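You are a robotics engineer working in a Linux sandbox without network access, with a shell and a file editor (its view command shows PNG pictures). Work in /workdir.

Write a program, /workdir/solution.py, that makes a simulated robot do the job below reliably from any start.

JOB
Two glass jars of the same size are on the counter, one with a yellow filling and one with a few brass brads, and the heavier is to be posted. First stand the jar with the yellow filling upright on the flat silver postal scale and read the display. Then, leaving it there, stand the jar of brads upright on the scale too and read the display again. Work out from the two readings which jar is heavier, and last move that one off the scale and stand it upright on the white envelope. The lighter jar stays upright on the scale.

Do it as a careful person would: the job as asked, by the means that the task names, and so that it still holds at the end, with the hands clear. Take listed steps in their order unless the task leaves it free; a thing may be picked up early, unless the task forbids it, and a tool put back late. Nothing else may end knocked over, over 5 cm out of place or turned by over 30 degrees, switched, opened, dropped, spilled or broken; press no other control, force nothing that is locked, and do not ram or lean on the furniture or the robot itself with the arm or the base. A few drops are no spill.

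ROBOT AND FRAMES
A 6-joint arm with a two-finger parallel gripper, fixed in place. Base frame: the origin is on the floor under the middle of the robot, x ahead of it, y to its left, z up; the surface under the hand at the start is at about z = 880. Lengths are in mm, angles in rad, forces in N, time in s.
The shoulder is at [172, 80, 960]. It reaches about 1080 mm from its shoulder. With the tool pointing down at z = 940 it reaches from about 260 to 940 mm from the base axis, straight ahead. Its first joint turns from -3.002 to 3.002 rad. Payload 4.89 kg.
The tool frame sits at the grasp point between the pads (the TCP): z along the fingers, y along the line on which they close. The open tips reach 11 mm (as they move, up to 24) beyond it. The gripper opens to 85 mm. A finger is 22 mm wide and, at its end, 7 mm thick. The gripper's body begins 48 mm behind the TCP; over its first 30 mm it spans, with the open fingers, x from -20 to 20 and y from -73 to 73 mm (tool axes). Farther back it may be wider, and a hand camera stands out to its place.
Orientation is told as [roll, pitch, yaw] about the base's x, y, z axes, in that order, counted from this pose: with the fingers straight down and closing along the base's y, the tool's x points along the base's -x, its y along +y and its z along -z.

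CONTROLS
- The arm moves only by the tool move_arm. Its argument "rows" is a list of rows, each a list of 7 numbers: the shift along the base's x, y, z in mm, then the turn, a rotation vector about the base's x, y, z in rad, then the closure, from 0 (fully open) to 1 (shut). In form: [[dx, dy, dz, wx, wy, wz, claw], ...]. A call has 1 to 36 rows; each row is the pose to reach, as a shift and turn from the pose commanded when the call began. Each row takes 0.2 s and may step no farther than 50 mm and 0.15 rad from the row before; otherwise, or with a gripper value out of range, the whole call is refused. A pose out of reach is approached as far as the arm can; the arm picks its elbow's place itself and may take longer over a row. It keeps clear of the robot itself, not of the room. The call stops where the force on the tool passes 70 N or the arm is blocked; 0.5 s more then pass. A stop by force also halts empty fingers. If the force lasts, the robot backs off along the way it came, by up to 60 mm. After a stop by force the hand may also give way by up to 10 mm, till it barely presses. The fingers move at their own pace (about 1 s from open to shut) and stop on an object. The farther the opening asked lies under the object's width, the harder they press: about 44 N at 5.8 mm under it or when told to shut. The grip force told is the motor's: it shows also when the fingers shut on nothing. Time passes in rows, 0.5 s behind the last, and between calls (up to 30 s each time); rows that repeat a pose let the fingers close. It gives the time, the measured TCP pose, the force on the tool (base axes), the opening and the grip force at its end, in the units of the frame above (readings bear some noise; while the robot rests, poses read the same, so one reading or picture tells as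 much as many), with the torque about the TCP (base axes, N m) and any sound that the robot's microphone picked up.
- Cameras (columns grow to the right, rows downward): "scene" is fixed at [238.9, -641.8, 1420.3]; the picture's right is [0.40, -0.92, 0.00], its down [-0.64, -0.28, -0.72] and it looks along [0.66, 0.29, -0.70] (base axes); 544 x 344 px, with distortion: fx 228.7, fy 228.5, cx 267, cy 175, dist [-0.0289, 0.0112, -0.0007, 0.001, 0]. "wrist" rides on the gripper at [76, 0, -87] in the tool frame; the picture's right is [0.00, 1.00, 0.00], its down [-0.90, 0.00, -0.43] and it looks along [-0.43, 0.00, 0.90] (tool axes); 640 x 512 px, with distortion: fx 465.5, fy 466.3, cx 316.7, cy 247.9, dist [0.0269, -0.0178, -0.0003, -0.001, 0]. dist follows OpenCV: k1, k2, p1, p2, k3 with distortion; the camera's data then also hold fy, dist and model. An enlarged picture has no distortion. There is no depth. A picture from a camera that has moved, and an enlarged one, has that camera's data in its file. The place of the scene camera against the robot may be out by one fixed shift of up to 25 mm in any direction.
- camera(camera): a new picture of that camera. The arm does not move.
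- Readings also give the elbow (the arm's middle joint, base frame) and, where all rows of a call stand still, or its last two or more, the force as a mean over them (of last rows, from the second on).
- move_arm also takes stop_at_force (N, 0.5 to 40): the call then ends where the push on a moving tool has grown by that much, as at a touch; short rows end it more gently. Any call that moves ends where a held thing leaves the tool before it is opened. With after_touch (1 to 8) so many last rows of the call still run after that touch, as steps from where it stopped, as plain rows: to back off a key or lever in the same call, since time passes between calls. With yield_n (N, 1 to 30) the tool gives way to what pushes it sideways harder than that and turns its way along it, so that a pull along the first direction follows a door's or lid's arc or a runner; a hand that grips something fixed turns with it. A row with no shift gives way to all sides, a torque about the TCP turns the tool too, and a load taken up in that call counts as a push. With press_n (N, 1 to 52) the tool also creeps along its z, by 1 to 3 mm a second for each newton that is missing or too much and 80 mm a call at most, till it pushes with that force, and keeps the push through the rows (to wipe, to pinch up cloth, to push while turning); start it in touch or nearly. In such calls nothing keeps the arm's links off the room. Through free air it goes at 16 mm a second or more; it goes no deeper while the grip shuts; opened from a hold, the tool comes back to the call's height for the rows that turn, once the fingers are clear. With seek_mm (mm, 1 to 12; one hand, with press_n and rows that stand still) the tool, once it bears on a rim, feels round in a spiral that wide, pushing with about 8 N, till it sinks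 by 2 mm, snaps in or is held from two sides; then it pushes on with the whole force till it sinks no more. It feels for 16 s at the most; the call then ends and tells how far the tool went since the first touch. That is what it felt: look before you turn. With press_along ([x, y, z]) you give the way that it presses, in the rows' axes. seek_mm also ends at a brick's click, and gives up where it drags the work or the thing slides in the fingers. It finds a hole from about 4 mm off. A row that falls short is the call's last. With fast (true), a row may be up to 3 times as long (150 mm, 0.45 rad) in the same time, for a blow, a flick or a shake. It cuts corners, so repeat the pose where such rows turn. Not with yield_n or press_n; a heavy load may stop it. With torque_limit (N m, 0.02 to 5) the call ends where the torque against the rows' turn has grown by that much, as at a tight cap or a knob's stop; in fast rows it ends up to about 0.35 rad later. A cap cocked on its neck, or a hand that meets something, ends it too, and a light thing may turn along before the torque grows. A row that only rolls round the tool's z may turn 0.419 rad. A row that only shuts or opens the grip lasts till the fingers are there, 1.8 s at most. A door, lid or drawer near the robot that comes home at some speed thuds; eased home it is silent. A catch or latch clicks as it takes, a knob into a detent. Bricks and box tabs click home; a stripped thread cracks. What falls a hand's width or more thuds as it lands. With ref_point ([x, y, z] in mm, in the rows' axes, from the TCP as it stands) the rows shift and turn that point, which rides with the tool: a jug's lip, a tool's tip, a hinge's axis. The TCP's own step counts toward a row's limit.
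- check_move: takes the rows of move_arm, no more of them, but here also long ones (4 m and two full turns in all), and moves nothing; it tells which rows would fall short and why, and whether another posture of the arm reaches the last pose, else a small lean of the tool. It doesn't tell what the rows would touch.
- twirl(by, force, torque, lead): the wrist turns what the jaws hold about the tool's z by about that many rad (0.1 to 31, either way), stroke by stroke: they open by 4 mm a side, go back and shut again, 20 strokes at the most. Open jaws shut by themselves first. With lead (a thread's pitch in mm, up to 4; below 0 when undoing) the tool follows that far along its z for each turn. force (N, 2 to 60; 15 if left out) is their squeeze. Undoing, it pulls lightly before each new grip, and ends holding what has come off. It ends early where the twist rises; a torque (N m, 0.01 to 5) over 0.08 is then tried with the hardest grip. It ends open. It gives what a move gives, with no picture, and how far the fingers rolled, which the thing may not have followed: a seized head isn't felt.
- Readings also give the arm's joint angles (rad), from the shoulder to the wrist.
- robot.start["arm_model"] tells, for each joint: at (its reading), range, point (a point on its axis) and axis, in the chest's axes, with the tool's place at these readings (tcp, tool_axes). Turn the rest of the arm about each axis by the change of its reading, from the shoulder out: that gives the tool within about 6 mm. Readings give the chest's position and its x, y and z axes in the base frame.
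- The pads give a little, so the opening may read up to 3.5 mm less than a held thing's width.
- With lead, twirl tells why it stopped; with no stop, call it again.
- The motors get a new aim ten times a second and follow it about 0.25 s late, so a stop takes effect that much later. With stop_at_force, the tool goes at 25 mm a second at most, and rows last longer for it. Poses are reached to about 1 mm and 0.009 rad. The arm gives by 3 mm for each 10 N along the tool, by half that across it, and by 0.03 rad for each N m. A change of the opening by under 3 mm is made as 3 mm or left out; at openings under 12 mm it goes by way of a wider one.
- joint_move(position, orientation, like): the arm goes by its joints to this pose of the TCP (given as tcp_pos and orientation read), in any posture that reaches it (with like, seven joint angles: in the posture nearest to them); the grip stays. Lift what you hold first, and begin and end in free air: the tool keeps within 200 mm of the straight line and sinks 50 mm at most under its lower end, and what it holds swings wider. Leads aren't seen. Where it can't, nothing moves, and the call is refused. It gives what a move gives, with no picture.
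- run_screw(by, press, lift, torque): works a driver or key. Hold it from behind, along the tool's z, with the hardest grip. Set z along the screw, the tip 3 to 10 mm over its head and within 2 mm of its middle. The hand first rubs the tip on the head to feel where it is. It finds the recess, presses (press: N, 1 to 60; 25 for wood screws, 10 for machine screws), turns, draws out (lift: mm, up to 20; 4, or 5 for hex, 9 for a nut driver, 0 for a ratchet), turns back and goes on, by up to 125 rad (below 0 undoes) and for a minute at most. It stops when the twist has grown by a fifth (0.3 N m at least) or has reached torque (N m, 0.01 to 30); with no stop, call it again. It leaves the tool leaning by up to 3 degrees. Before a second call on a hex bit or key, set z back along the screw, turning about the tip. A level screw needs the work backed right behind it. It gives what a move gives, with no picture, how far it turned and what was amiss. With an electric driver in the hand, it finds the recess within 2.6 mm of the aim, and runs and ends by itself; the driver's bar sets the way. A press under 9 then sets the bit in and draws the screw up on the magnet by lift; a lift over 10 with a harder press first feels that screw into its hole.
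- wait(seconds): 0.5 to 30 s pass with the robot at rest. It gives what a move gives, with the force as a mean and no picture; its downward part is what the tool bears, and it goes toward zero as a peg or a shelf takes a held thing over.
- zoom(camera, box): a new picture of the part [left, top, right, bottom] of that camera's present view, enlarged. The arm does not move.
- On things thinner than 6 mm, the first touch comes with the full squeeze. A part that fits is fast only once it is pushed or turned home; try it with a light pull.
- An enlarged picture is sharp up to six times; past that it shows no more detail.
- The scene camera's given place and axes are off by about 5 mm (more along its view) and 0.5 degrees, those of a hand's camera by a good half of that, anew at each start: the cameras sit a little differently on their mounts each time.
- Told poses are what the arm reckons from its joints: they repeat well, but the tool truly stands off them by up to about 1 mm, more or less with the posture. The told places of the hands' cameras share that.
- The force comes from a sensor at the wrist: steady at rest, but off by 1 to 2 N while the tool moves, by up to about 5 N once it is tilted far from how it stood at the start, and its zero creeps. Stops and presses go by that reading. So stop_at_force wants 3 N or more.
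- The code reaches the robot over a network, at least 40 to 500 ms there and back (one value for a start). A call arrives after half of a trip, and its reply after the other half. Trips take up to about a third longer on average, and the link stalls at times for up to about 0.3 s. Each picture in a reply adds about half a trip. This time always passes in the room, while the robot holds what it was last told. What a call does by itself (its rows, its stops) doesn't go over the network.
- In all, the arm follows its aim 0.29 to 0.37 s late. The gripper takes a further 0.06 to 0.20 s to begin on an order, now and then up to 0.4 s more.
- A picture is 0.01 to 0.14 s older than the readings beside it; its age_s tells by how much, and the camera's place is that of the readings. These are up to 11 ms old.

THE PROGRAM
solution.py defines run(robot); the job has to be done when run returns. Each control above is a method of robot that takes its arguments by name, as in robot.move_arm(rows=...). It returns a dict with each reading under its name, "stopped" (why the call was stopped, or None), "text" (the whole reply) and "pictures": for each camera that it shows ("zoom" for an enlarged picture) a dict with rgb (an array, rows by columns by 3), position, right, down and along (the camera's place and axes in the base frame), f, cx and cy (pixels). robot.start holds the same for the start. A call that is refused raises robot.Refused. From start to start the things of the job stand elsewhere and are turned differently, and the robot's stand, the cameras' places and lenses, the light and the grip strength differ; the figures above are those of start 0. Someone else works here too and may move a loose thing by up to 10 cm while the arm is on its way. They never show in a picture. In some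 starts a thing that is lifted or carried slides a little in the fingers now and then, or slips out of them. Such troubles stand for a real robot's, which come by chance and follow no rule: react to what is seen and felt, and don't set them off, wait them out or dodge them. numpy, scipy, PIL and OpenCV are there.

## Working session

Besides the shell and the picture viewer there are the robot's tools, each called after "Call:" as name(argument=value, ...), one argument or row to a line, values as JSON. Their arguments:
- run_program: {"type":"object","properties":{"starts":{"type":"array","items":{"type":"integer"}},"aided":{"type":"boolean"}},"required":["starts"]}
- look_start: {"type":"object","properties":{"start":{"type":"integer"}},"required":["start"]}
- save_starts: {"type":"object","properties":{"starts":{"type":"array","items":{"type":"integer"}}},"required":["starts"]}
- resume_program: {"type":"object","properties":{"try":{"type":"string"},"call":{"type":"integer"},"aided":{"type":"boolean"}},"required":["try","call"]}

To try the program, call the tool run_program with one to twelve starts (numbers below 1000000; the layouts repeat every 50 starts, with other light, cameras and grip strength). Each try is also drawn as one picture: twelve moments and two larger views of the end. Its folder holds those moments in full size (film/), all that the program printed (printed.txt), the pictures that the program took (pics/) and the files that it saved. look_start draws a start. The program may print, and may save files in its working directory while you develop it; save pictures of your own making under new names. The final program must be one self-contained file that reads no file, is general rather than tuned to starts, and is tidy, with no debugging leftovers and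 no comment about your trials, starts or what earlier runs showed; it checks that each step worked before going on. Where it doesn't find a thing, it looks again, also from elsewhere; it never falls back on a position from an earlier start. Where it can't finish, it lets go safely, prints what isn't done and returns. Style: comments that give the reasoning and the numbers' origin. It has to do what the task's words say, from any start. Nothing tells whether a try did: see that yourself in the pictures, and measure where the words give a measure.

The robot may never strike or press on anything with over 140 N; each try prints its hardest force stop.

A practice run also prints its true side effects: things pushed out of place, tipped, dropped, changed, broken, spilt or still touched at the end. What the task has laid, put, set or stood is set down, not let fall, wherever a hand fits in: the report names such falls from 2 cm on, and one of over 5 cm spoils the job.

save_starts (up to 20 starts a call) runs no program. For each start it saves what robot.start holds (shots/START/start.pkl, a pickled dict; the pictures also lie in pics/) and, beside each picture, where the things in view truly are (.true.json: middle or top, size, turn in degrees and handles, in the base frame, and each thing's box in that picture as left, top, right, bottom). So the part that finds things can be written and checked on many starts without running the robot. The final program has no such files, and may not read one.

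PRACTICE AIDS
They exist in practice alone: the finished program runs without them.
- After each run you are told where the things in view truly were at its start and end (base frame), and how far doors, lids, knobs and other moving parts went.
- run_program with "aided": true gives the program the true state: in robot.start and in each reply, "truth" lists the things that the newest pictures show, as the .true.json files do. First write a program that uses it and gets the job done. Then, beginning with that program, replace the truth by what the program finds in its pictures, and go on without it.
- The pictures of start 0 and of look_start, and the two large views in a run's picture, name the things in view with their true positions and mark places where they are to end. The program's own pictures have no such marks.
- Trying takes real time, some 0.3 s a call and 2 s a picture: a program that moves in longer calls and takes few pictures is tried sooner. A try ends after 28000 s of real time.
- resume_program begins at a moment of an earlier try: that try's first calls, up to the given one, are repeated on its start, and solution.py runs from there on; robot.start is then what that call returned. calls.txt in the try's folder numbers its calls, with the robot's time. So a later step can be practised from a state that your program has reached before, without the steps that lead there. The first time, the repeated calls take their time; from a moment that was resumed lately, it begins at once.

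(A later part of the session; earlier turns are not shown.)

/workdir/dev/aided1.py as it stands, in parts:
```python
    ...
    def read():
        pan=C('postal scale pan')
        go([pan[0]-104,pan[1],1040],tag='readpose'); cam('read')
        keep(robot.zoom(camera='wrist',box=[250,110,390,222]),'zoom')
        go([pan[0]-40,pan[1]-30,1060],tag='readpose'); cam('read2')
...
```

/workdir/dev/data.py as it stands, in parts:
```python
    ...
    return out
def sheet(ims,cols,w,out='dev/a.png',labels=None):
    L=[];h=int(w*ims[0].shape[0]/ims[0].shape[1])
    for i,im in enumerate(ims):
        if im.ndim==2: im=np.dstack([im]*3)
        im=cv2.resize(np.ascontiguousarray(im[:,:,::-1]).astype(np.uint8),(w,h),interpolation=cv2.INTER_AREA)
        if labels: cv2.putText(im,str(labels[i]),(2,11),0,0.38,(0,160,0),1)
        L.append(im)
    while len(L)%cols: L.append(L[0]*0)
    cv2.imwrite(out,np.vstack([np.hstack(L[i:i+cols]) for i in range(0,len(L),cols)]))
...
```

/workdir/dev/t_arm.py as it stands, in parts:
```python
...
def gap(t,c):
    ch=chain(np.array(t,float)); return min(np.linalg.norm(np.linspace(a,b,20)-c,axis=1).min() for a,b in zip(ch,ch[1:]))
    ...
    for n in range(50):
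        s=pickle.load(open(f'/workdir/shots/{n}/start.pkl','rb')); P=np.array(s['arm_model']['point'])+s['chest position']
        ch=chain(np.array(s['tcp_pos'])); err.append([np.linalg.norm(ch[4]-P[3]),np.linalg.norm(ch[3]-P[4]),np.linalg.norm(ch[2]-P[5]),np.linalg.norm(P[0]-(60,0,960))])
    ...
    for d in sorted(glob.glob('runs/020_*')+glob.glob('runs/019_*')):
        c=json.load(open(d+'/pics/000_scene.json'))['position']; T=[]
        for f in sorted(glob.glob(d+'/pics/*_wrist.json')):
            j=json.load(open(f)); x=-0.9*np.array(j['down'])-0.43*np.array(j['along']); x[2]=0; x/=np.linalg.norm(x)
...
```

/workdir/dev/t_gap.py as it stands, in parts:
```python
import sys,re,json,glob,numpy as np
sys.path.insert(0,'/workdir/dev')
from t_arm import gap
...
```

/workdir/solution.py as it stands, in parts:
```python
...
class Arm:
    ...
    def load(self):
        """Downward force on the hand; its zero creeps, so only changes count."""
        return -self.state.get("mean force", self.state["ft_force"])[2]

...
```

Call:
run_program(
  starts=[3001,3104,3207,3309,3413,3520,3623,3726,3831,3938,4043,4146],
  aided=false,
)

```text
start 3001: the program ran to its end; ended at 166 s after 89 calls; force stops 0; side effects: none; picture: runs/022_start3001/film.png
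truly, at the start (base frame, mm): bell jar middle [550.0, -460.0, 921.0], turned 90.0 degrees; postal scale pan top [588.0, -295.0, 898.0], turned -90.0 degrees; brad jar middle [420.0, -460.0, 921.0], turned 90.0 degrees; envelope middle [529.0, -584.0, 881.0], turned 86.0 degrees; lid middle [420.0, -460.0, 959.0], turned 90.0 degrees; postal scale tare button middle [484.0, -350.0, 899.0], slid to -0.0 (shut 0.0, open 2.0); brass brad middle [416.0, -447.0, 892.0], turned 1.0 degrees; brass brad middle [407.0, -457.0, 892.0], turned -77.0 degrees; brass brad middle [429.0, -450.0, 892.0], turned -56.0 degrees; brass brad middle [420.0, -460.0, 892.0], turned 76.0 degrees; lid middle [550.0, -460.0, 959.0], turned 90.0 degrees; brass brad middle [411.0, -470.0, 892.0], turned 28.0 degrees; brass brad middle [433.0, -462.0, 892.0], turned 61.0 degrees; brass brad middle [425.0, -473.0, 892.0], turned 47.0 degrees; card sleeve middle [420.0, -100.0, 883.0], turned -180.0 degrees; postal scale middle [570.0, -295.0, 889.0], turned -90.0 degrees
truly, at the end (base frame, mm): bell jar middle [623.0, -274.0, 939.0], turned 90.0 degrees; postal scale pan top [588.0, -295.0, 898.0], turned -90.0 degrees; brad jar middle [529.0, -583.0, 924.0], turned 90.0 degrees; envelope middle [529.0, -584.0, 881.0], turned 86.0 degrees; lid middle [529.0, -583.0, 961.0], turned 90.0 degrees; lid middle [623.0, -274.0, 977.0], turned 90.0 degrees; postal scale tare button middle [484.0, -350.0, 899.0], slid to -0.0 (shut 0.0, open 2.0); badge press lever middle [610.0, -790.0, 1154.0], turned to -0.0 degrees (shut 0.0, open 55.0); brass brad middle [525.0, -571.0, 894.0], turned 1.0 degrees; brass brad middle [516.0, -581.0, 894.0], turned -77.0 degrees; brass brad middle [538.0,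 -573.0, 894.0], turned -56.0 degrees; brass brad middle [529.0, -583.0, 894.0], turned 76.0 degrees; brass brad middle [521.0, -594.0, 894.0], turned 28.0 degrees; brass brad middle [534.0, -596.0, 894.0], turned 48.0 degrees; postal scale middle [570.0, -295.0, 889.0], turned -90.0 degrees; wax pellet middle [656.0, -441.0, 888.0], turned 55.0 degrees
truly, parts that move: postal scale tare button slides from 0 (shut) to 2 (open) mm: -0 at the start, -0 to -0 on the way, -0 at the end; bag sealer arm turns from 0 (shut) to 24 (open) degrees: -0 at the start, -0 to -0 on the way, -0 at the end; badge press lever turns from 0 (shut) to 55 (open) degrees: -0 at the start, -0 to -0 on the way, -0 at the end; wax warmer power switch slides from 0 (shut) to 14 (open) mm: 0 at the start, 0 to 0 on the way, 0 at the end; shavings tray slides from 0 (shut) to 60 (open) mm: 0 at the start, 0 to 0 on the way, 0 at the end; badge press ram slides from 0 (shut) to 29 (open) mm: -0 at the start, -0 to -0 on the way, -0 at the end
The display read 170 g, then 347 g: the yellow jar weighs 170 g, the brad jar 177 g.
Done: the brad jar stands on the envelope and the yellow jar on the scale.

start 3104: the program ran to its end; ended at 204 s after 105 calls; force stops 0; side effects: none; picture: runs/022_start3104/film.png
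truly, at the start (base frame, mm): bell jar middle [500.0, -510.0, 921.0], turned 90.0 degrees; postal scale pan top [538.0, -345.0, 898.0], turned -90.0 degrees; brad jar middle [370.0, -510.0, 921.0], turned 90.0 degrees; envelope middle [453.0, -674.0, 881.0], turned -106.0 degrees; lid middle [500.0, -510.0, 959.0], turned 90.0 degrees; postal scale middle [520.0, -345.0, 889.0], turned -90.0 degrees; postal scale tare button middle [434.0, -400.0, 899.0], slid to -0.0 (shut 0.0, open 2.0); lid middle [370.0, -510.0, 959.0], turned 90.0 degrees; wax pellet middle [606.0, -491.0, 888.0], turned 55.0 degrees; wax pellet middle [634.0, -491.0, 888.0], turned 55.0 degrees; wax pellet middle [606.0, -515.0, 888.0], turned 108.0 degrees; wax dish middle [620.0, -515.0, 886.0], turned -90.0 degrees; wax pellet middle [634.0, -515.0, 888.0], turned 117.0 degrees; pencil sharpener middle [740.0, -400.0, 934.0], turned -90.0 degrees; wax pellet middle [606.0, -539.0, 888.0], turned 51.0 degrees; bag sealer arm middle [575.0, -90.0, 1027.0], turned to -0.0 degrees (shut 0.0, open 24.0)
truly, at the end (base frame, mm): bell jar middle [573.0, -325.0, 939.0], turned 91.0 degrees; postal scale pan top [538.0, -345.0, 898.0], turned -90.0 degrees; brad jar middle [452.0, -674.0, 924.0], turned 105.0 degrees; envelope middle [453.0, -674.0, 881.0], turned -106.0 degrees; lid middle [573.0, -325.0, 977.0], turned 91.0 degrees; postal scale tare button middle [434.0, -400.0, 899.0], slid to -0.0 (shut 0.0, open 2.0); lid middle [452.0, -674.0, 961.0], turned 105.0 degrees; postal scale middle [520.0, -345.0, 889.0], turned -90.0 degrees; badge press lever middle [560.0, -840.0, 1154.0], turned to -0.0 degrees (shut 0.0, open 55.0); wax pellet middle [606.0, -491.0, 888.0], turned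 55.0 degrees; wax pellet middle [606.0, -515.0, 888.0], turned 108.0 degrees
truly, parts that move: postal scale tare button slides from 0 (shut) to 2 (open) mm: -0 at the start, -0 to -0 on the way, -0 at the end; bag sealer arm turns from 0 (shut) to 24 (open) degrees: -0 at the start, -0 to -0 on the way, -0 at the end; badge press lever turns from 0 (shut) to 55 (open) degrees: -0 at the start, -0 to -0 on the way, -0 at the end; wax warmer power switch slides from 0 (shut) to 14 (open) mm: 0 at the start, 0 to 0 on the way, 0 at the end; shavings tray slides from 0 (shut) to 60 (open) mm: 0 at the start, 0 to 0 on the way, 0 at the end; badge press ram slides from 0 (shut) to 29 (open) mm: -0 at the start, -0 to -0 on the way, -0 at the end; badge die tray slides from 0 (shut) to 125 (open) mm: 0 at the start, 0 to 0 on the way, 0 at the end; counter badge drawer slides from 0 (shut) to 330 (open) mm: 0 at the start, 0 to 0 on the way, 0 at the end
The display read 170 g, then 347 g: the yellow jar weighs 170 g, the brad jar 177 g.
Once more: the brad jar slipped or met something.
Done: the brad jar stands on the envelope and the yellow jar on the scale.

start 3207: the program ran to its end; ended at 245 s after 106 calls; force stops 0; side effects: none; picture: runs/022_start3207/film.png
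truly, at the start (base frame, mm): bell jar middle [500.0, -460.0, 921.0], turned 90.0 degrees; postal scale pan top [538.0, -295.0, 898.0], turned -90.0 degrees; brad jar middle [370.0, -460.0, 921.0], turned 90.0 degrees; envelope middle [463.0, -636.0, 881.0], turned 173.0 degrees; lid middle [370.0, -460.0, 959.0], turned 90.0 degrees; lid middle [500.0, -460.0, 959.0], turned 90.0 degrees; brass brad middle [366.0, -447.0, 892.0], turned 1.0 degrees; brass brad middle [357.0, -457.0, 892.0], turned -77.0 degrees; brass brad middle [361.0, -470.0, 892.0], turned 28.0 degrees; postal scale tare button middle [434.0, -350.0, 899.0], slid to -0.0 (shut 0.0, open 2.0); postal scale middle [520.0, -295.0, 889.0], turned -90.0 degrees; wax pellet middle [606.0, -441.0, 888.0], turned 55.0 degrees; wax pellet middle [606.0, -465.0, 888.0], turned 108.0 degrees; wax pellet middle [606.0, -489.0, 888.0], turned 51.0 degrees; wax dish middle [620.0, -465.0, 886.0], turned -90.0 degrees; wax pellet middle [634.0, -441.0, 888.0], turned 55.0 degrees
truly, at the end (base frame, mm): bell jar middle [574.0, -278.0, 939.0], turned 90.0 degrees; postal scale pan top [538.0, -295.0, 898.0], turned -90.0 degrees; brad jar middle [463.0, -640.0, 924.0], turned 91.0 degrees; envelope middle [463.0, -636.0, 881.0], turned 173.0 degrees; lid middle [574.0, -278.0, 977.0], turned 90.0 degrees; postal scale tare button middle [434.0, -350.0, 899.0], slid to -0.0 (shut 0.0, open 2.0); postal scale middle [520.0, -295.0, 889.0], turned -90.0 degrees; lid middle [463.0, -640.0, 961.0], turned 91.0 degrees; wax pellet middle [606.0, -441.0, 888.0], turned 55.0 degrees; wax pellet middle [606.0, -465.0, 888.0], turned 108.0 degrees; wax pellet middle [634.0, -441.0, 888.0], turned 55.0 degrees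; wax pellet middle [606.0, -489.0, 888.0], turned 51.0 degrees; pencil sharpener middle [740.0, -350.0, 934.0], turned -90.0 degrees; wax pellet middle [634.0, -465.0, 888.0], turned 117.0 degrees; wax dish middle [620.0, -465.0, 886.0], turned -90.0 degrees; bag sealer arm middle [575.0, -40.0, 1027.0], turned to -0.0 degrees (shut 0.0, open 24.0)
truly, parts that move: postal scale tare button slides from 0 (shut) to 2 (open) mm: -0 at the start, -0 to -0 on the way, -0 at the end; bag sealer arm turns from 0 (shut) to 24 (open) degrees: -0 at the start, -0 to -0 on the way, -0 at the end; wax warmer power switch slides from 0 (shut) to 14 (open) mm: 0 at the start, 0 to 0 on the way, 0 at the end; badge press lever turns from 0 (shut) to 55 (open) degrees: -0 at the start, -0 to -0 on the way, -0 at the end; shavings tray slides from 0 (shut) to 60 (open) mm: 0 at the start, 0 to 0 on the way, 0 at the end; badge press ram slides from 0 (shut) to 29 (open) mm: -0 at the start, -0 to -0 on the way, -0 at the end; badge die tray slides from 0 (shut) to 125 (open) mm: 0 at the start, 0 to 0 on the way, 0 at the end; counter badge drawer slides from 0 (shut) to 330 (open) mm: 0 at the start, 0 to 0 on the way, 0 at the end
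The display read 170 g, then 347 g: the yellow jar weighs 170 g, the brad jar 177 g.
Done: the brad jar stands on the envelope and the yellow jar on the scale.

start 3309: the program ran to its end; ended at 181 s after 97 calls; force stops 0; side effects: none; picture: runs/022_start3309/film.png
truly, at the start (base frame, mm): bell jar middle [600.0, -460.0, 921.0], turned 90.0 degrees; postal scale pan top [638.0, -295.0, 898.0], turned -90.0 degrees; brad jar middle [470.0, -460.0, 921.0], turned 90.0 degrees; envelope middle [537.0, -593.0, 881.0], turned 101.0 degrees; lid middle [470.0, -460.0, 959.0], turned 90.0 degrees; postal scale tare button middle [534.0, -350.0, 899.0], slid to -0.0 (shut 0.0, open 2.0); lid middle [600.0, -460.0, 959.0], turned 90.0 degrees; brass brad middle [466.0, -447.0, 892.0], turned 1.0 degrees; brass brad middle [479.0, -450.0, 892.0], turned -56.0 degrees; brass brad middle [457.0, -457.0, 892.0], turned -77.0 degrees; brass brad middle [470.0, -460.0, 892.0], turned 76.0 degrees; brass brad middle [483.0, -462.0, 892.0], turned 61.0 degrees; brass brad middle [461.0, -470.0, 892.0], turned 28.0 degrees; postal scale middle [620.0, -295.0, 889.0], turned -90.0 degrees; card sleeve middle [470.0, -100.0, 883.0], turned -180.0 degrees; wax pellet middle [706.0, -441.0, 888.0], turned 55.0 degrees
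truly, at the end (base frame, mm): bell jar middle [673.0, -277.0, 939.0], turned 90.0 degrees; postal scale pan top [638.0, -295.0, 898.0], turned -90.0 degrees; brad jar middle [538.0, -593.0, 924.0], turned 90.0 degrees; envelope middle [537.0, -593.0, 881.0], turned 101.0 degrees; lid middle [538.0, -593.0, 961.0], turned 90.0 degrees; lid middle [673.0, -277.0, 977.0], turned 90.0 degrees; postal scale tare button middle [534.0, -350.0, 899.0], slid to -0.0 (shut 0.0, open 2.0); badge press lever middle [660.0, -790.0, 1154.0], turned to -0.0 degrees (shut 0.0, open 55.0); brass brad middle [533.0, -581.0, 894.0], turned 1.0 degrees; brass brad middle [546.0, -583.0, 894.0], turned -56.0 degrees; brass brad middle [524.0, -591.0, 894.0], turned -77.0 degrees; brass brad middle [538.0, -594.0, 894.0], turned 76.0 degrees; brass brad middle [529.0, -604.0, 894.0], turned 28.0 degrees; postal scale middle [620.0, -295.0, 889.0], turned -90.0 degrees
truly, parts that move: postal scale tare button slides from 0 (shut) to 2 (open) mm: -0 at the start, -0 to -0 on the way, -0 at the end; bag sealer arm turns from 0 (shut) to 24 (open) degrees: -0 at the start, -0 to -0 on the way, -0 at the end; badge press lever turns from 0 (shut) to 55 (open) degrees: -0 at the start, -0 to -0 on the way, -0 at the end; wax warmer power switch slides from 0 (shut) to 14 (open) mm: 0 at the start, 0 to 0 on the way, 0 at the end; shavings tray slides from 0 (shut) to 60 (open) mm: 0 at the start, 0 to 0 on the way, 0 at the end; counter mailing drawer slides from 0 (shut) to 330 (open) mm: 0 at the start, 0 to 0 on the way, 0 at the end; counter badge drawer slides from 0 (shut) to 330 (open) mm: 0 at the start, 0 to 0 on the way, 0 at the end; badge die tray slides from 0 (shut) to 125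 (open) mm: 0 at the start, 0 to 0 on the way, 0 at the end
The display read 170 g, then 347 g: the yellow jar weighs 170 g, the brad jar 177 g.
Done: the brad jar stands on the envelope and the yellow jar on the scale.

start 3413: the program ran to its end; ended at 200 s after 99 calls; force stops 0; side effects: none; picture: runs/022_start3413/film.png
truly, at the start (base frame, mm): bell jar middle [550.0, -460.0, 921.0], turned 90.0 degrees; postal scale pan top [588.0, -295.0, 898.0], turned -90.0 degrees; brad jar middle [420.0, -460.0, 921.0], turned 90.0 degrees; envelope middle [469.0, -648.0, 881.0], turned -106.0 degrees; lid middle [420.0, -460.0, 959.0], turned 90.0 degrees; brass brad middle [407.0, -457.0, 892.0], turned -77.0 degrees; brass brad middle [411.0, -470.0, 892.0], turned 28.0 degrees; brass brad middle [416.0, -447.0, 892.0], turned 1.0 degrees; brass brad middle [420.0, -460.0, 892.0], turned 76.0 degrees; brass brad middle [425.0, -473.0, 892.0], turned 47.0 degrees; brass brad middle [429.0, -450.0, 892.0], turned -56.0 degrees; brass brad middle [433.0, -462.0, 892.0], turned 61.0 degrees; lid middle [550.0, -460.0, 959.0], turned 90.0 degrees; postal scale tare button middle [484.0, -350.0, 899.0], slid to -0.0 (shut 0.0, open 2.0)
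truly, at the end (base frame, mm): bell jar middle [624.0, -278.0, 939.0], turned 90.0 degrees; postal scale pan top [588.0, -295.0, 898.0], turned -90.0 degrees; brad jar middle [470.0, -650.0, 924.0], turned 92.0 degrees; envelope middle [469.0, -648.0, 881.0], turned -106.0 degrees; lid middle [470.0, -650.0, 961.0], turned 92.0 degrees; badge press lever middle [610.0, -790.0, 1154.0], turned to -0.0 degrees (shut 0.0, open 55.0); postal scale tare button middle [484.0, -350.0, 899.0], slid to -0.0 (shut 0.0, open 2.0); lid middle [624.0, -278.0, 977.0], turned 90.0 degrees; brass brad middle [465.0, -637.0, 894.0], turned 3.0 degrees; brass brad middle [479.0, -639.0, 894.0], turned -53.0 degrees; brass brad middle [457.0, -647.0, 894.0], turned -75.0 degrees; brass brad middle [470.0, -649.0, 894.0], turned 79.0 degrees; brass brad middle [462.0, -660.0, 894.0], turned 30.0 degrees
truly, parts that move: postal scale tare button slides from 0 (shut) to 2 (open) mm: -0 at the start, -0 to -0 on the way, -0 at the end; bag sealer arm turns from 0 (shut) to 24 (open) degrees: -0 at the start, -0 to -0 on the way, -0 at the end; badge press lever turns from 0 (shut) to 55 (open) degrees: -0 at the start, -0 to -0 on the way, -0 at the end; wax warmer power switch slides from 0 (shut) to 14 (open) mm: 0 at the start, 0 to 0 on the way, 0 at the end; shavings tray slides from 0 (shut) to 60 (open) mm: 0 at the start, 0 to 0 on the way, 0 at the end; counter badge drawer slides from 0 (shut) to 330 (open) mm: 0 at the start, 0 to 0 on the way, 0 at the end; badge die tray slides from 0 (shut) to 125 (open) mm: 0 at the start, 0 to 0 on the way, 0 at the end; badge press ram slides from 0 (shut) to 29 (open) mm: -0 at the start, -0 to -0 on the way, -0 at the end
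The display read 170 g, then 347 g: the yellow jar weighs 170 g, the brad jar 177 g.
Done: the brad jar stands on the envelope and the yellow jar on the scale.

start 3520: the program ran to its end; ended at 217 s after 104 calls; force stops 0; side effects: none; picture: runs/022_start3520/film.png
truly, at the start (base frame, mm): bell jar middle [550.0, -510.0, 921.0], turned 90.0 degrees; postal scale pan top [588.0, -345.0, 898.0], turned -90.0 degrees; brad jar middle [420.0, -510.0, 921.0], turned 90.0 degrees; envelope middle [473.0, -678.0, 881.0], turned -11.0 degrees; bag sealer arm middle [625.0, -90.0, 1027.0], turned to -0.0 degrees (shut 0.0, open 24.0); bag sealer middle [650.0, -153.0, 924.0], turned -90.0 degrees; postal scale middle [570.0, -345.0, 889.0], turned -90.0 degrees; card sleeve middle [420.0, -150.0, 883.0], turned -180.0 degrees; coloured pencil middle [812.0, -252.0, 957.0], turned 174.0 degrees; price labeller print button middle [484.0, 28.0, 923.0], slid to -0.0 (shut 0.0, open 3.0); coloured pencil middle [832.0, -279.0, 958.0], turned -66.0 degrees; coloured pencil middle [846.0, -248.0, 957.0], turned 54.0 degrees; postal scale tare button middle [484.0, -400.0, 899.0], slid to -0.0 (shut 0.0, open 2.0); price labeller middle [500.0, 103.0, 925.0], turned -90.0 degrees; pen cup middle [830.0, -260.0, 928.0], turned 90.0 degrees; lid middle [550.0, -510.0, 959.0], turned 90.0 degrees
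truly, at the end (base frame, mm): bell jar middle [626.0, -329.0, 939.0], turned 90.0 degrees; postal scale pan top [588.0, -345.0, 898.0], turned -90.0 degrees; brad jar middle [472.0, -677.0, 924.0], turned 91.0 degrees; envelope middle [473.0, -678.0, 881.0], turned -11.0 degrees; lid middle [626.0, -329.0, 977.0], turned 90.0 degrees; postal scale tare button middle [484.0, -400.0, 899.0], slid to -0.0 (shut 0.0, open 2.0); postal scale middle [570.0, -345.0, 889.0], turned -90.0 degrees; lid middle [472.0, -677.0, 961.0], turned 91.0 degrees; wax pellet middle [656.0, -491.0, 888.0], turned 55.0 degrees; wax pellet middle [656.0, -515.0, 888.0], turned 108.0 degrees; bag sealer arm middle [625.0, -90.0, 1027.0], turned to -0.0 degrees (shut 0.0, open 24.0); wax pellet middle [684.0, -491.0, 888.0], turned 55.0 degrees; wax pellet middle [656.0, -539.0, 888.0], turned 51.0 degrees; wax dish middle [670.0, -515.0, 886.0], turned -90.0 degrees; wax pellet middle [684.0, -515.0, 888.0], turned 117.0 degrees; pencil sharpener middle [790.0, -400.0, 934.0], turned -90.0 degrees
truly, parts that move: bag sealer arm turns from 0 (shut) to 24 (open) degrees: -0 at the start, -0 to -0 on the way, -0 at the end; price labeller print button slides from 0 (shut) to 3 (open) mm: -0 at the start, -0 to -0 on the way, -0 at the end; postal scale tare button slides from 0 (shut) to 2 (open) mm: -0 at the start, -0 to -0 on the way, -0 at the end; wax warmer power switch slides from 0 (shut) to 14 (open) mm: 0 at the start, 0 to 0 on the way, 0 at the end; shavings tray slides from 0 (shut) to 60 (open) mm: 0 at the start, 0 to 0 on the way, 0 at the end; counter badge drawer slides from 0 (shut) to 330 (open) mm: 0 at the start, 0 to 0 on the way, 0 at the end
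The display read 170 g, then 347 g: the yellow jar weighs 170 g, the brad jar 177 g.
Done: the brad jar stands on the envelope and the yellow jar on the scale.

start 3623: the program ran to its end; ended at 214 s after 97 calls; force stops 0; side effects: none; picture: runs/022_start3623/film.png
truly, at the start (base frame, mm): bell jar middle [550.0, -410.0, 921.0], turned 90.0 degrees; postal scale pan top [588.0, -245.0, 898.0], turned -90.0 degrees; brad jar middle [420.0, -410.0, 921.0], turned 90.0 degrees; envelope middle [466.0, -577.0, 881.0], turned -63.0 degrees; postal scale middle [570.0, -245.0, 889.0], turned -90.0 degrees; bag sealer arm middle [625.0, 10.0, 1027.0], turned to -0.0 degrees (shut 0.0, open 24.0); postal scale tare button middle [484.0, -300.0, 899.0], slid to -0.0 (shut 0.0, open 2.0); lid middle [550.0, -410.0, 959.0], turned 90.0 degrees; bag sealer middle [650.0, -53.0, 924.0], turned -90.0 degrees; coloured pencil middle [812.0, -152.0, 957.0], turned 174.0 degrees; pencil sharpener middle [790.0, -300.0, 934.0], turned -90.0 degrees; lid middle [420.0, -410.0, 959.0], turned 90.0 degrees; wax pellet middle [656.0, -391.0, 888.0], turned 55.0 degrees; coloured pencil middle [832.0, -179.0, 958.0], turned -66.0 degrees; card sleeve middle [420.0, -50.0, 883.0], turned -180.0 degrees; shavings tray middle [778.0, -300.0, 900.0], slid to 0.0 (shut 0.0, open 60.0)
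truly, at the end (base frame, mm): bell jar middle [623.0, -227.0, 939.0], turned 90.0 degrees; postal scale pan top [588.0, -245.0, 898.0], turned -90.0 degrees; brad jar middle [467.0, -576.0, 924.0], turned 90.0 degrees; envelope middle [466.0, -577.0, 881.0], turned -63.0 degrees; lid middle [467.0, -576.0, 961.0], turned 90.0 degrees; badge press lever middle [610.0, -740.0, 1154.0], turned to -0.0 degrees (shut 0.0, open 55.0); lid middle [623.0, -227.0, 977.0], turned 90.0 degrees; postal scale tare button middle [484.0, -300.0, 899.0], slid to -0.0 (shut 0.0, open 2.0); brass brad middle [462.0, -564.0, 894.0], turned 1.0 degrees; brass brad middle [476.0, -566.0, 894.0], turned -56.0 degrees; brass brad middle [454.0, -574.0, 894.0], turned -77.0 degrees; brass brad middle [467.0, -577.0, 894.0], turned 77.0 degrees; brass brad middle [458.0, -587.0, 894.0], turned 28.0 degrees
truly, parts that move: bag sealer arm turns from 0 (shut) to 24 (open) degrees: -0 at the start, -0 to -0 on the way, -0 at the end; postal scale tare button slides from 0 (shut) to 2 (open) mm: -0 at the start, -0 to -0 on the way, -0 at the end; shavings tray slides from 0 (shut) to 60 (open) mm: 0 at the start, 0 to 0 on the way, 0 at the end; badge press lever turns from 0 (shut) to 55 (open) degrees: -0 at the start, -0 to -0 on the way, -0 at the end; wax warmer power switch slides from 0 (shut) to 14 (open) mm: 0 at the start, 0 to 0 on the way, 0 at the end; badge die tray slides from 0 (shut) to 125 (open) mm: 0 at the start, 0 to 0 on the way, 0 at the end; badge press ram slides from 0 (shut) to 29 (open) mm: -0 at the start, -0 to -0 on the way, -0 at the end; counter badge drawer slides from 0 (shut) to 330 (open) mm: 0 at the start, 0 to 0 on the way, 0 at the end
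The display read 170 g, then 347 g: the yellow jar weighs 170 g, the brad jar 177 g.
Done: the brad jar stands on the envelope and the yellow jar on the scale.

start 3726: the program ran to its end; ended at 270 s after 122 calls; force stops 0; side effects: none; picture: runs/022_start3726/film.png
truly, at the start (base frame, mm): bell jar middle [500.0, -460.0, 921.0], turned 90.0 degrees; postal scale pan top [538.0, -295.0, 898.0], turned -90.0 degrees; brad jar middle [370.0, -460.0, 921.0], turned 90.0 degrees; envelope middle [477.0, -604.0, 881.0], turned -27.0 degrees; bag sealer arm middle [575.0, -40.0, 1027.0], turned to -0.0 degrees (shut 0.0, open 24.0); bag sealer middle [600.0, -104.0, 924.0], turned -90.0 degrees; coloured pencil middle [762.0, -202.0, 957.0], turned 174.0 degrees; postal scale middle [520.0, -295.0, 889.0], turned -90.0 degrees; card sleeve middle [370.0, -100.0, 883.0], turned -180.0 degrees; coloured pencil middle [782.0, -229.0, 958.0], turned -66.0 degrees; price labeller print button middle [434.0, 78.0, 923.0], slid to -0.0 (shut 0.0, open 3.0); coloured pencil middle [796.0, -198.0, 957.0], turned 54.0 degrees; price labeller six dollar button middle [398.0, 72.0, 923.0], slid to -0.0 (shut 0.0, open 3.0); pen cup middle [780.0, -210.0, 928.0], turned 90.0 degrees; price labeller middle [450.0, 153.0, 925.0], turned -90.0 degrees; postal scale tare button middle [434.0, -350.0, 899.0], slid to -0.0 (shut 0.0, open 2.0)
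truly, at the end (base frame, mm): bell jar middle [573.0, -277.0, 939.0], turned 97.0 degrees; postal scale pan top [538.0, -295.0, 898.0], turned -90.0 degrees; brad jar middle [478.0, -604.0, 924.0], turned 90.0 degrees; envelope middle [477.0, -604.0, 881.0], turned -27.0 degrees; lid middle [573.0, -277.0, 977.0], turned 97.0 degrees; postal scale tare button middle [434.0, -350.0, 899.0], slid to -0.0 (shut 0.0, open 2.0); postal scale middle [520.0, -295.0, 889.0], turned -90.0 degrees; lid middle [478.0, -604.0, 961.0], turned 90.0 degrees; bag sealer arm middle [575.0, -40.0, 1027.0], turned to -0.0 degrees (shut 0.0, open 24.0); wax pellet middle [606.0, -441.0, 888.0], turned 55.0 degrees; wax pellet middle [606.0, -465.0, 888.0], turned 108.0 degrees; pencil sharpener middle [740.0, -350.0, 934.0], turned -90.0 degrees; wax pellet middle [634.0, -441.0, 888.0], turned 55.0 degrees; wax pellet middle [606.0, -489.0, 888.0], turned 51.0 degrees; wax pellet middle [634.0, -465.0, 888.0], turned 117.0 degrees; wax dish middle [620.0, -465.0, 886.0], turned -90.0 degrees
truly, parts that move: bag sealer arm turns from 0 (shut) to 24 (open) degrees: -0 at the start, -0 to -0 on the way, -0 at the end; price labeller print button slides from 0 (shut) to 3 (open) mm: -0 at the start, -0 to -0 on the way, -0 at the end; price labeller six dollar button slides from 0 (shut) to 3 (open) mm: -0 at the start, -0 to -0 on the way, -0 at the end; postal scale tare button slides from 0 (shut) to 2 (open) mm: -0 at the start, -0 to -0 on the way, -0 at the end; wax warmer power switch slides from 0 (shut) to 14 (open) mm: 0 at the start, 0 to 0 on the way, 0 at the end; shavings tray slides from 0 (shut) to 60 (open) mm: 0 at the start, 0 to 0 on the way, 0 at the end
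Once more: the yellow jar slipped or met something.
The display read 170 g, then 347 g: the yellow jar weighs 170 g, the brad jar 177 g.
Done: the brad jar stands on the envelope and the yellow jar on the scale.

start 3831: the program ran to its end; ended at 192 s after 100 calls; force stops 0; side effects: none; picture: runs/022_start3831/film.png
truly, at the start (base frame, mm): bell jar middle [500.0, -460.0, 921.0], turned 90.0 degrees; postal scale pan top [538.0, -295.0, 898.0], turned -90.0 degrees; brad jar middle [370.0, -460.0, 921.0], turned 90.0 degrees; envelope middle [422.0, -570.0, 881.0], turned 85.0 degrees; bag sealer arm middle [575.0, -40.0, 1027.0], turned to -0.0 degrees (shut 0.0, open 24.0); bag sealer middle [600.0, -104.0, 924.0], turned -90.0 degrees; coloured pencil middle [762.0, -202.0, 957.0], turned 174.0 degrees; postal scale middle [520.0, -295.0, 889.0], turned -90.0 degrees; coloured pencil middle [782.0, -229.0, 958.0], turned -66.0 degrees; coloured pencil middle [796.0, -198.0, 957.0], turned 54.0 degrees; card sleeve middle [370.0, -100.0, 883.0], turned -180.0 degrees; price labeller print button middle [434.0, 78.0, 923.0], slid to -0.0 (shut 0.0, open 3.0); pen cup middle [780.0, -210.0, 928.0], turned 90.0 degrees; pencil sharpener middle [740.0, -350.0, 934.0], turned -90.0 degrees; price labeller middle [450.0, 153.0, 925.0], turned -90.0 degrees; bag sealer plug middle [888.0, -50.0, 1030.0], turned -90.0 degrees
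truly, at the end (base frame, mm): bell jar middle [573.0, -280.0, 939.0], turned 90.0 degrees; postal scale pan top [538.0, -295.0, 898.0], turned -90.0 degrees; brad jar middle [423.0, -572.0, 924.0], turned 90.0 degrees; envelope middle [422.0, -570.0, 881.0], turned 85.0 degrees; lid middle [423.0, -572.0, 961.0], turned 90.0 degrees; lid middle [573.0, -280.0, 977.0], turned 90.0 degrees; postal scale tare button middle [434.0, -350.0, 899.0], slid to -0.0 (shut 0.0, open 2.0); badge press lever middle [560.0, -790.0, 1154.0], turned to -0.0 degrees (shut 0.0, open 55.0); brass brad middle [418.0, -559.0, 894.0], turned 1.0 degrees; brass brad middle [432.0, -562.0, 894.0], turned -56.0 degrees; brass brad middle [410.0, -570.0, 894.0], turned -77.0 degrees; brass brad middle [423.0, -572.0, 894.0], turned 77.0 degrees; brass brad middle [414.0, -582.0, 894.0], turned 28.0 degrees; postal scale middle [520.0, -295.0, 889.0], turned -90.0 degrees
truly, parts that move: bag sealer arm turns from 0 (shut) to 24 (open) degrees: -0 at the start, -0 to -0 on the way, -0 at the end; price labeller print button slides from 0 (shut) to 3 (open) mm: -0 at the start, -0 to -0 on the way, -0 at the end; price labeller six dollar button slides from 0 (shut) to 3 (open) mm: -0 at the start, -0 to -0 on the way, -0 at the end; postal scale tare button slides from 0 (shut) to 2 (open) mm: -0 at the start, -0 to -0 on the way, -0 at the end; price labeller five dollar button slides from 0 (shut) to 3 (open) mm: -0 at the start, -0 to -0 on the way, -0 at the end; badge press lever turns from 0 (shut) to 55 (open) degrees: -0 at the start, -0 to -0 on the way, -0 at the end; wax warmer power switch slides from 0 (shut) to 14 (open) mm: 0 at the start, 0 to 0 on the way, 0 at the end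; shavings tray slides from 0 (shut) to 60 (open) mm: 0 at the start, 0 to 0 on the way, 0 at the end
The display read 170 g, then 347 g: the yellow jar weighs 170 g, the brad jar 177 g.
Done: the brad jar stands on the envelope and the yellow jar on the scale.

start 3938: the program ran to its end; ended at 248 s after 107 calls; force stops 0; side effects: none; picture: runs/022_start3938/film.png
truly, at the start (base frame, mm): bell jar middle [500.0, -510.0, 921.0], turned 90.0 degrees; postal scale pan top [538.0, -345.0, 898.0], turned -90.0 degrees; brad jar middle [370.0, -510.0, 921.0], turned 90.0 degrees; envelope middle [435.0, -669.0, 881.0], turned 152.0 degrees; bag sealer arm middle [575.0, -90.0, 1027.0], turned to -0.0 degrees (shut 0.0, open 24.0); bag sealer middle [600.0, -154.0, 924.0], turned -90.0 degrees; coloured pencil middle [762.0, -252.0, 957.0], turned 174.0 degrees; postal scale middle [520.0, -345.0, 889.0], turned -90.0 degrees; price labeller print button middle [434.0, 28.0, 923.0], slid to -0.0 (shut 0.0, open 3.0); card sleeve middle [370.0, -150.0, 883.0], turned -180.0 degrees; coloured pencil middle [782.0, -279.0, 958.0], turned -66.0 degrees; coloured pencil middle [796.0, -248.0, 957.0], turned 54.0 degrees; price labeller six dollar button middle [398.0, 22.0, 923.0], slid to -0.0 (shut 0.0, open 3.0); pen cup middle [780.0, -260.0, 928.0], turned 90.0 degrees; price labeller middle [450.0, 103.0, 925.0], turned -90.0 degrees; price labeller five dollar button middle [398.0, 54.0, 923.0], slid to -0.0 (shut 0.0, open 3.0)
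truly, at the end (base frame, mm): bell jar middle [574.0, -327.0, 939.0], turned 90.0 degrees; postal scale pan top [538.0, -345.0, 898.0], turned -90.0 degrees; brad jar middle [436.0, -669.0, 924.0], turned 89.0 degrees; envelope middle [435.0, -669.0, 881.0], turned 152.0 degrees; lid middle [574.0, -327.0, 977.0], turned 90.0 degrees; postal scale tare button middle [434.0, -400.0, 899.0], slid to -0.0 (shut 0.0, open 2.0); postal scale middle [520.0, -345.0, 889.0], turned -90.0 degrees; lid middle [436.0, -669.0, 961.0], turned 89.0 degrees; wax pellet middle [606.0, -491.0, 888.0], turned 55.0 degrees; bag sealer arm middle [575.0, -90.0, 1027.0], turned to -0.0 degrees (shut 0.0, open 24.0); wax pellet middle [606.0, -515.0, 888.0], turned 108.0 degrees; wax pellet middle [634.0, -491.0, 888.0], turned 55.0 degrees; wax pellet middle [606.0, -539.0, 888.0], turned 51.0 degrees; wax dish middle [620.0, -515.0, 886.0], turned -90.0 degrees; wax pellet middle [634.0, -515.0, 888.0], turned 117.0 degrees; pencil sharpener middle [740.0, -400.0, 934.0], turned -90.0 degrees
truly, parts that move: bag sealer arm turns from 0 (shut) to 24 (open) degrees: -0 at the start, -0 to -0 on the way, -0 at the end; price labeller print button slides from 0 (shut) to 3 (open) mm: -0 at the start, -0 to -0 on the way, -0 at the end; price labeller six dollar button slides from 0 (shut) to 3 (open) mm: -0 at the start, -0 to -0 on the way, -0 at the end; price labeller five dollar button slides from 0 (shut) to 3 (open) mm: -0 at the start, -0 to -0 on the way, -0 at the end; postal scale tare button slides from 0 (shut) to 2 (open) mm: -0 at the start, -0 to -0 on the way, -0 at the end; wax warmer power switch slides from 0 (shut) to 14 (open) mm: 0 at the start, 0 to 0 on the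 way, 0 at the end; shavings tray slides from 0 (shut) to 60 (open) mm: 0 at the start, 0 to 0 on the way, 0 at the end; badge die tray slides from 0 (shut) to 125 (open) mm: 0 at the start, 0 to 0 on the way, 0 at the end
The display read 170 g, then 347 g: the yellow jar weighs 170 g, the brad jar 177 g.
Done: the brad jar stands on the envelope and the yellow jar on the scale.

start 4043: the program ran to its end; ended at 173 s after 90 calls; force stops 0; side effects: none; picture: runs/022_start4043/film.png
truly, at the start (base frame, mm): bell jar middle [550.0, -460.0, 921.0], turned 90.0 degrees; postal scale pan top [588.0, -295.0, 898.0], turned -90.0 degrees; brad jar middle [420.0, -460.0, 921.0], turned 90.0 degrees; envelope middle [448.0, -612.0, 881.0], turned 165.0 degrees; lid middle [550.0, -460.0, 959.0], turned 90.0 degrees; postal scale tare button middle [484.0, -350.0, 899.0], slid to -0.0 (shut 0.0, open 2.0); postal scale middle [570.0, -295.0, 889.0], turned -90.0 degrees; lid middle [420.0, -460.0, 959.0], turned 90.0 degrees; bag sealer arm middle [625.0, -40.0, 1027.0], turned to -0.0 degrees (shut 0.0, open 24.0); brass brad middle [429.0, -450.0, 892.0], turned -56.0 degrees; brass brad middle [433.0, -462.0, 892.0], turned 61.0 degrees; brass brad middle [420.0, -460.0, 892.0], turned 76.0 degrees; wax pellet middle [656.0, -441.0, 888.0], turned 55.0 degrees; wax pellet middle [656.0, -465.0, 888.0], turned 108.0 degrees; wax pellet middle [684.0, -441.0, 888.0], turned 55.0 degrees; wax dish middle [670.0, -465.0, 886.0], turned -90.0 degrees
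truly, at the end (base frame, mm): bell jar middle [622.0, -276.0, 939.0], turned 90.0 degrees; postal scale pan top [588.0, -295.0, 898.0], turned -90.0 degrees; brad jar middle [447.0, -612.0, 924.0], turned 90.0 degrees; envelope middle [448.0, -612.0, 881.0], turned 165.0 degrees; lid middle [622.0, -276.0, 977.0], turned 90.0 degrees; lid middle [447.0, -612.0, 961.0], turned 90.0 degrees; postal scale tare button middle [484.0, -350.0, 899.0], slid to -0.0 (shut 0.0, open 2.0); postal scale middle [570.0, -295.0, 889.0], turned -90.0 degrees
truly, parts that move: postal scale tare button slides from 0 (shut) to 2 (open) mm: -0 at the start, -0 to -0 on the way, -0 at the end; bag sealer arm turns from 0 (shut) to 24 (open) degrees: -0 at the start, -0 to -0 on the way, -0 at the end; badge press lever turns from 0 (shut) to 55 (open) degrees: -0 at the start, -0 to -0 on the way, -0 at the end; wax warmer power switch slides from 0 (shut) to 14 (open) mm: 0 at the start, 0 to 0 on the way, 0 at the end; shavings tray slides from 0 (shut) to 60 (open) mm: 0 at the start, 0 to 0 on the way, 0 at the end; counter badge drawer slides from 0 (shut) to 330 (open) mm: 0 at the start, 0 to 0 on the way, 0 at the end; badge die tray slides from 0 (shut) to 125 (open) mm: 0 at the start, 0 to 0 on the way, 0 at the end; badge press ram slides from 0 (shut) to 29 (open) mm: -0 at the start, -0 to -0 on the way, -0 at the end
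The display read 170 g, then 347 g: the yellow jar weighs 170 g, the brad jar 177 g.
Done: the brad jar stands on the envelope and the yellow jar on the scale.

start 4146: the program ran to its end; ended at 210 s after 105 calls; force stops 0; side effects: none; picture: runs/022_start4146/film.png
truly, at the start (base frame, mm): bell jar middle [500.0, -460.0, 921.0], turned 90.0 degrees; postal scale pan top [538.0, -295.0, 898.0], turned -90.0 degrees; brad jar middle [370.0, -460.0, 921.0], turned 90.0 degrees; envelope middle [503.0, -586.0, 881.0], turned 90.0 degrees; bag sealer arm middle [575.0, -40.0, 1027.0], turned to -0.0 degrees (shut 0.0, open 24.0); postal scale middle [520.0, -295.0, 889.0], turned -90.0 degrees; lid middle [500.0, -460.0, 959.0], turned 90.0 degrees; postal scale tare button middle [434.0, -350.0, 899.0], slid to -0.0 (shut 0.0, open 2.0); lid middle [370.0, -460.0, 959.0], turned 90.0 degrees; coloured pencil middle [762.0, -202.0, 957.0], turned 174.0 degrees; bag sealer middle [600.0, -104.0, 924.0], turned -90.0 degrees; pencil sharpener middle [740.0, -350.0, 934.0], turned -90.0 degrees; coloured pencil middle [782.0, -229.0, 958.0], turned -66.0 degrees; card sleeve middle [370.0, -100.0, 883.0], turned -180.0 degrees; wax pellet middle [606.0, -441.0, 888.0], turned 55.0 degrees; wax pellet middle [634.0, -441.0, 888.0], turned 55.0 degrees
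truly, at the end (base frame, mm): bell jar middle [572.0, -279.0, 939.0], turned 95.0 degrees; postal scale pan top [538.0, -295.0, 898.0], turned -90.0 degrees; brad jar middle [501.0, -585.0, 924.0], turned 78.0 degrees; envelope middle [503.0, -586.0, 881.0], turned 90.0 degrees; lid middle [572.0, -279.0, 977.0], turned 95.0 degrees; postal scale tare button middle [434.0, -350.0, 899.0], slid to -0.0 (shut 0.0, open 2.0); lid middle [501.0, -585.0, 961.0], turned 78.0 degrees; postal scale middle [520.0, -295.0, 889.0], turned -90.0 degrees; bag sealer arm middle [575.0, -40.0, 1027.0], turned to -0.0 degrees (shut 0.0, open 24.0); wax pellet middle [606.0, -441.0, 888.0], turned 55.0 degrees; pencil sharpener middle [740.0, -350.0, 934.0], turned -90.0 degrees; wax pellet middle [606.0, -465.0, 888.0], turned 108.0 degrees; wax pellet middle [634.0, -441.0, 888.0], turned 55.0 degrees; wax pellet middle [606.0, -489.0, 888.0], turned 51.0 degrees; wax pellet middle [634.0, -465.0, 888.0], turned 117.0 degrees; wax dish middle [620.0, -465.0, 886.0], turned -90.0 degrees
truly, parts that move: bag sealer arm turns from 0 (shut) to 24 (open) degrees: -0 at the start, -0 to -0 on the way, -0 at the end; postal scale tare button slides from 0 (shut) to 2 (open) mm: -0 at the start, -0 to -0 on the way, -0 at the end; wax warmer power switch slides from 0 (shut) to 14 (open) mm: 0 at the start, 0 to 0 on the way, 0 at the end; shavings tray slides from 0 (shut) to 60 (open) mm: 0 at the start, 0 to 0 on the way, 0 at the end
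The display read 170 g, then 347 g: the yellow jar weighs 170 g, the brad jar 177 g.
Done: the brad jar stands on the envelope and the yellow jar on the scale.
```

```bash
cd /workdir; cat > dev/t_final.py <<'E'
import sys,glob,json,numpy as np,cv2
sys.path[:0]=['/workdir','/workdir/dev']
import solution as S
from t_arm import gap
rows=[]
for d in sorted(glob.glob('runs/022_*')):
    cam=json.load(open(d+'/pics/000_scene.json'))['position']; P=[];T=[]
    for f in sorted(glob.glob(d+'/pics/*_wrist.json')):
        j=json.load(open(f)); x=-0.9*np.array(j['down'])-0.43*np.array(j['along']); x[2]=0; x/=np.linalg.norm(x)
        t=np.array(j['position'])-76*x-(0,0,87); T.append(t)
        if abs(t[2]-1060)<4: P.append(cv2.imread(f[:-4]+'png'))
    print(d,np.round(cam),'least gap at picture poses %.0f'%min(gap(t,cam) for t in T[1:]),len(P),open(d+'/solution.py').read()==open('solution.py').read())
    end=cv2.imread(sorted(glob.glob(d+'/film/*.png'))[-1])
    ims=[cv2.resize(cv2.rotate(p[:400,100:600],cv2.ROTATE_180),(200,160),interpolation=cv2.INTER_AREA) for p in P[:2]]+[cv2.resize(end,(253,160),interpolation=cv2.INTER_AREA)]
    r=np.hstack(ims); cv2.putText(r,d[-4:],(3,14),0,0.5,(0,255,0),1); rows.append(r)
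cv2.imwrite('dev/a.png',np.hstack([np.vstack(rows[:6]),np.vstack(rows[6:])]))
E
python dev/t_final.py; md5sum solution.py
```

```text
runs/022_start3001 [ 238. -490. 1420.] least gap at picture poses 148 3 True
runs/022_start3104 [ 402. -643. 1413.] least gap at picture poses 178 3 True
runs/022_start3207 [ 410. -499. 1573.] least gap at picture poses 135 3 True
runs/022_start3309 [  64. -493. 1416.] least gap at picture poses 254 3 True
runs/022_start3413 [  70. -650. 1420.] least gap at picture poses 314 3 True
runs/022_start3520 [ 220. -489. 1574.] least gap at picture poses 130 3 True
runs/022_start3623 [  62. -634. 1420.] least gap at picture poses 344 3 True
runs/022_start3726 [ 402. -492. 1573.] least gap at picture poses 128 3 True
runs/022_start3831 [ 230. -638. 1576.] least gap at picture poses 238 3 True
runs/022_start3938 [ 234. -496. 1576.] least gap at picture poses 131 3 True
runs/022_start4043 [ 232. -511. 1577.] least gap at picture poses 138 3 True
runs/022_start4146 [ 409. -489. 1415.] least gap at picture poses 164 3 True
33b3b9f70fc94bc5947f93681928eb14  solution.py
```

View /workdir/dev/a.png

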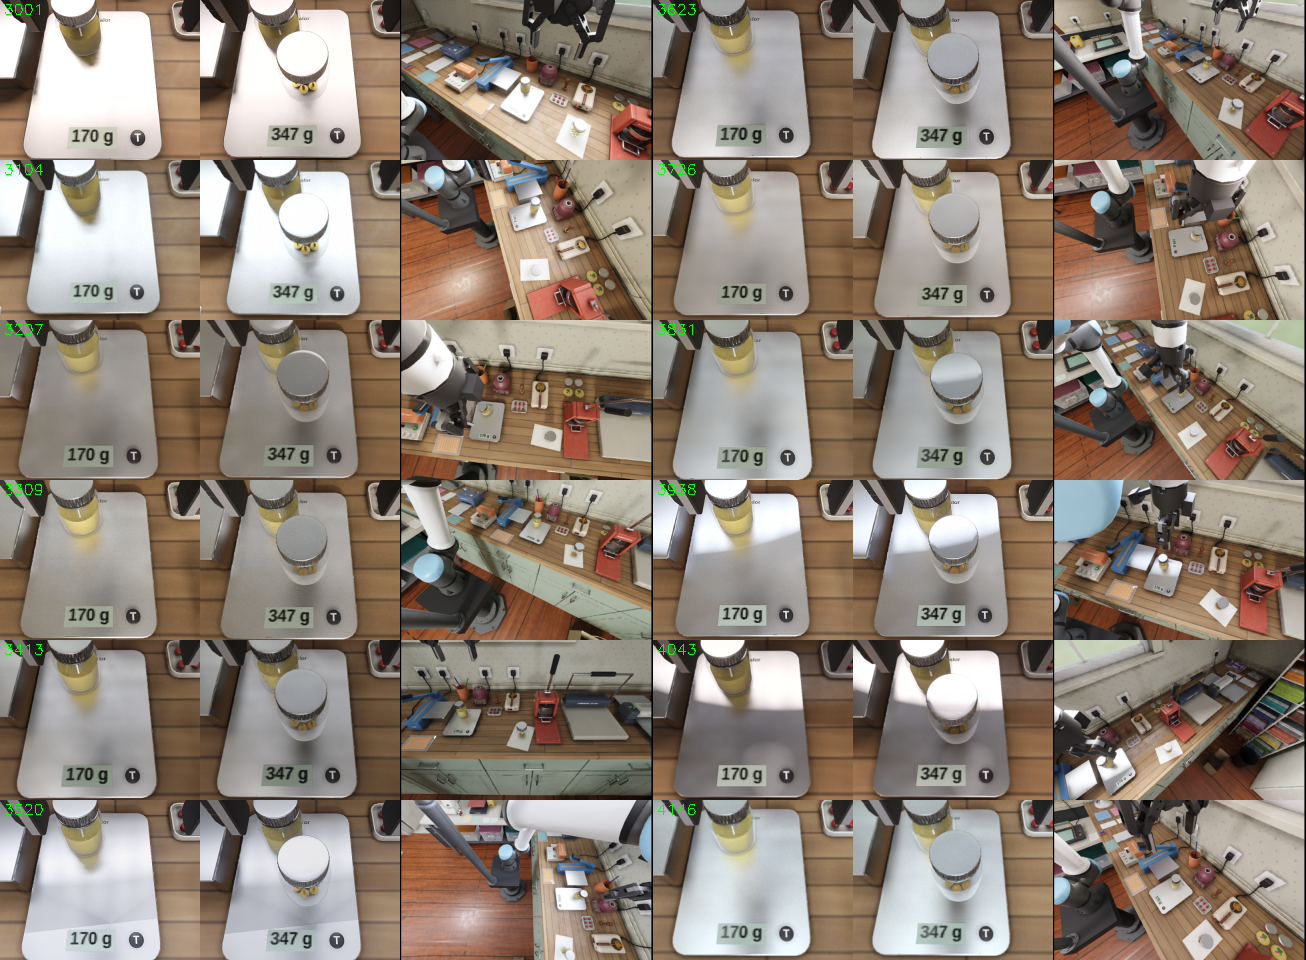

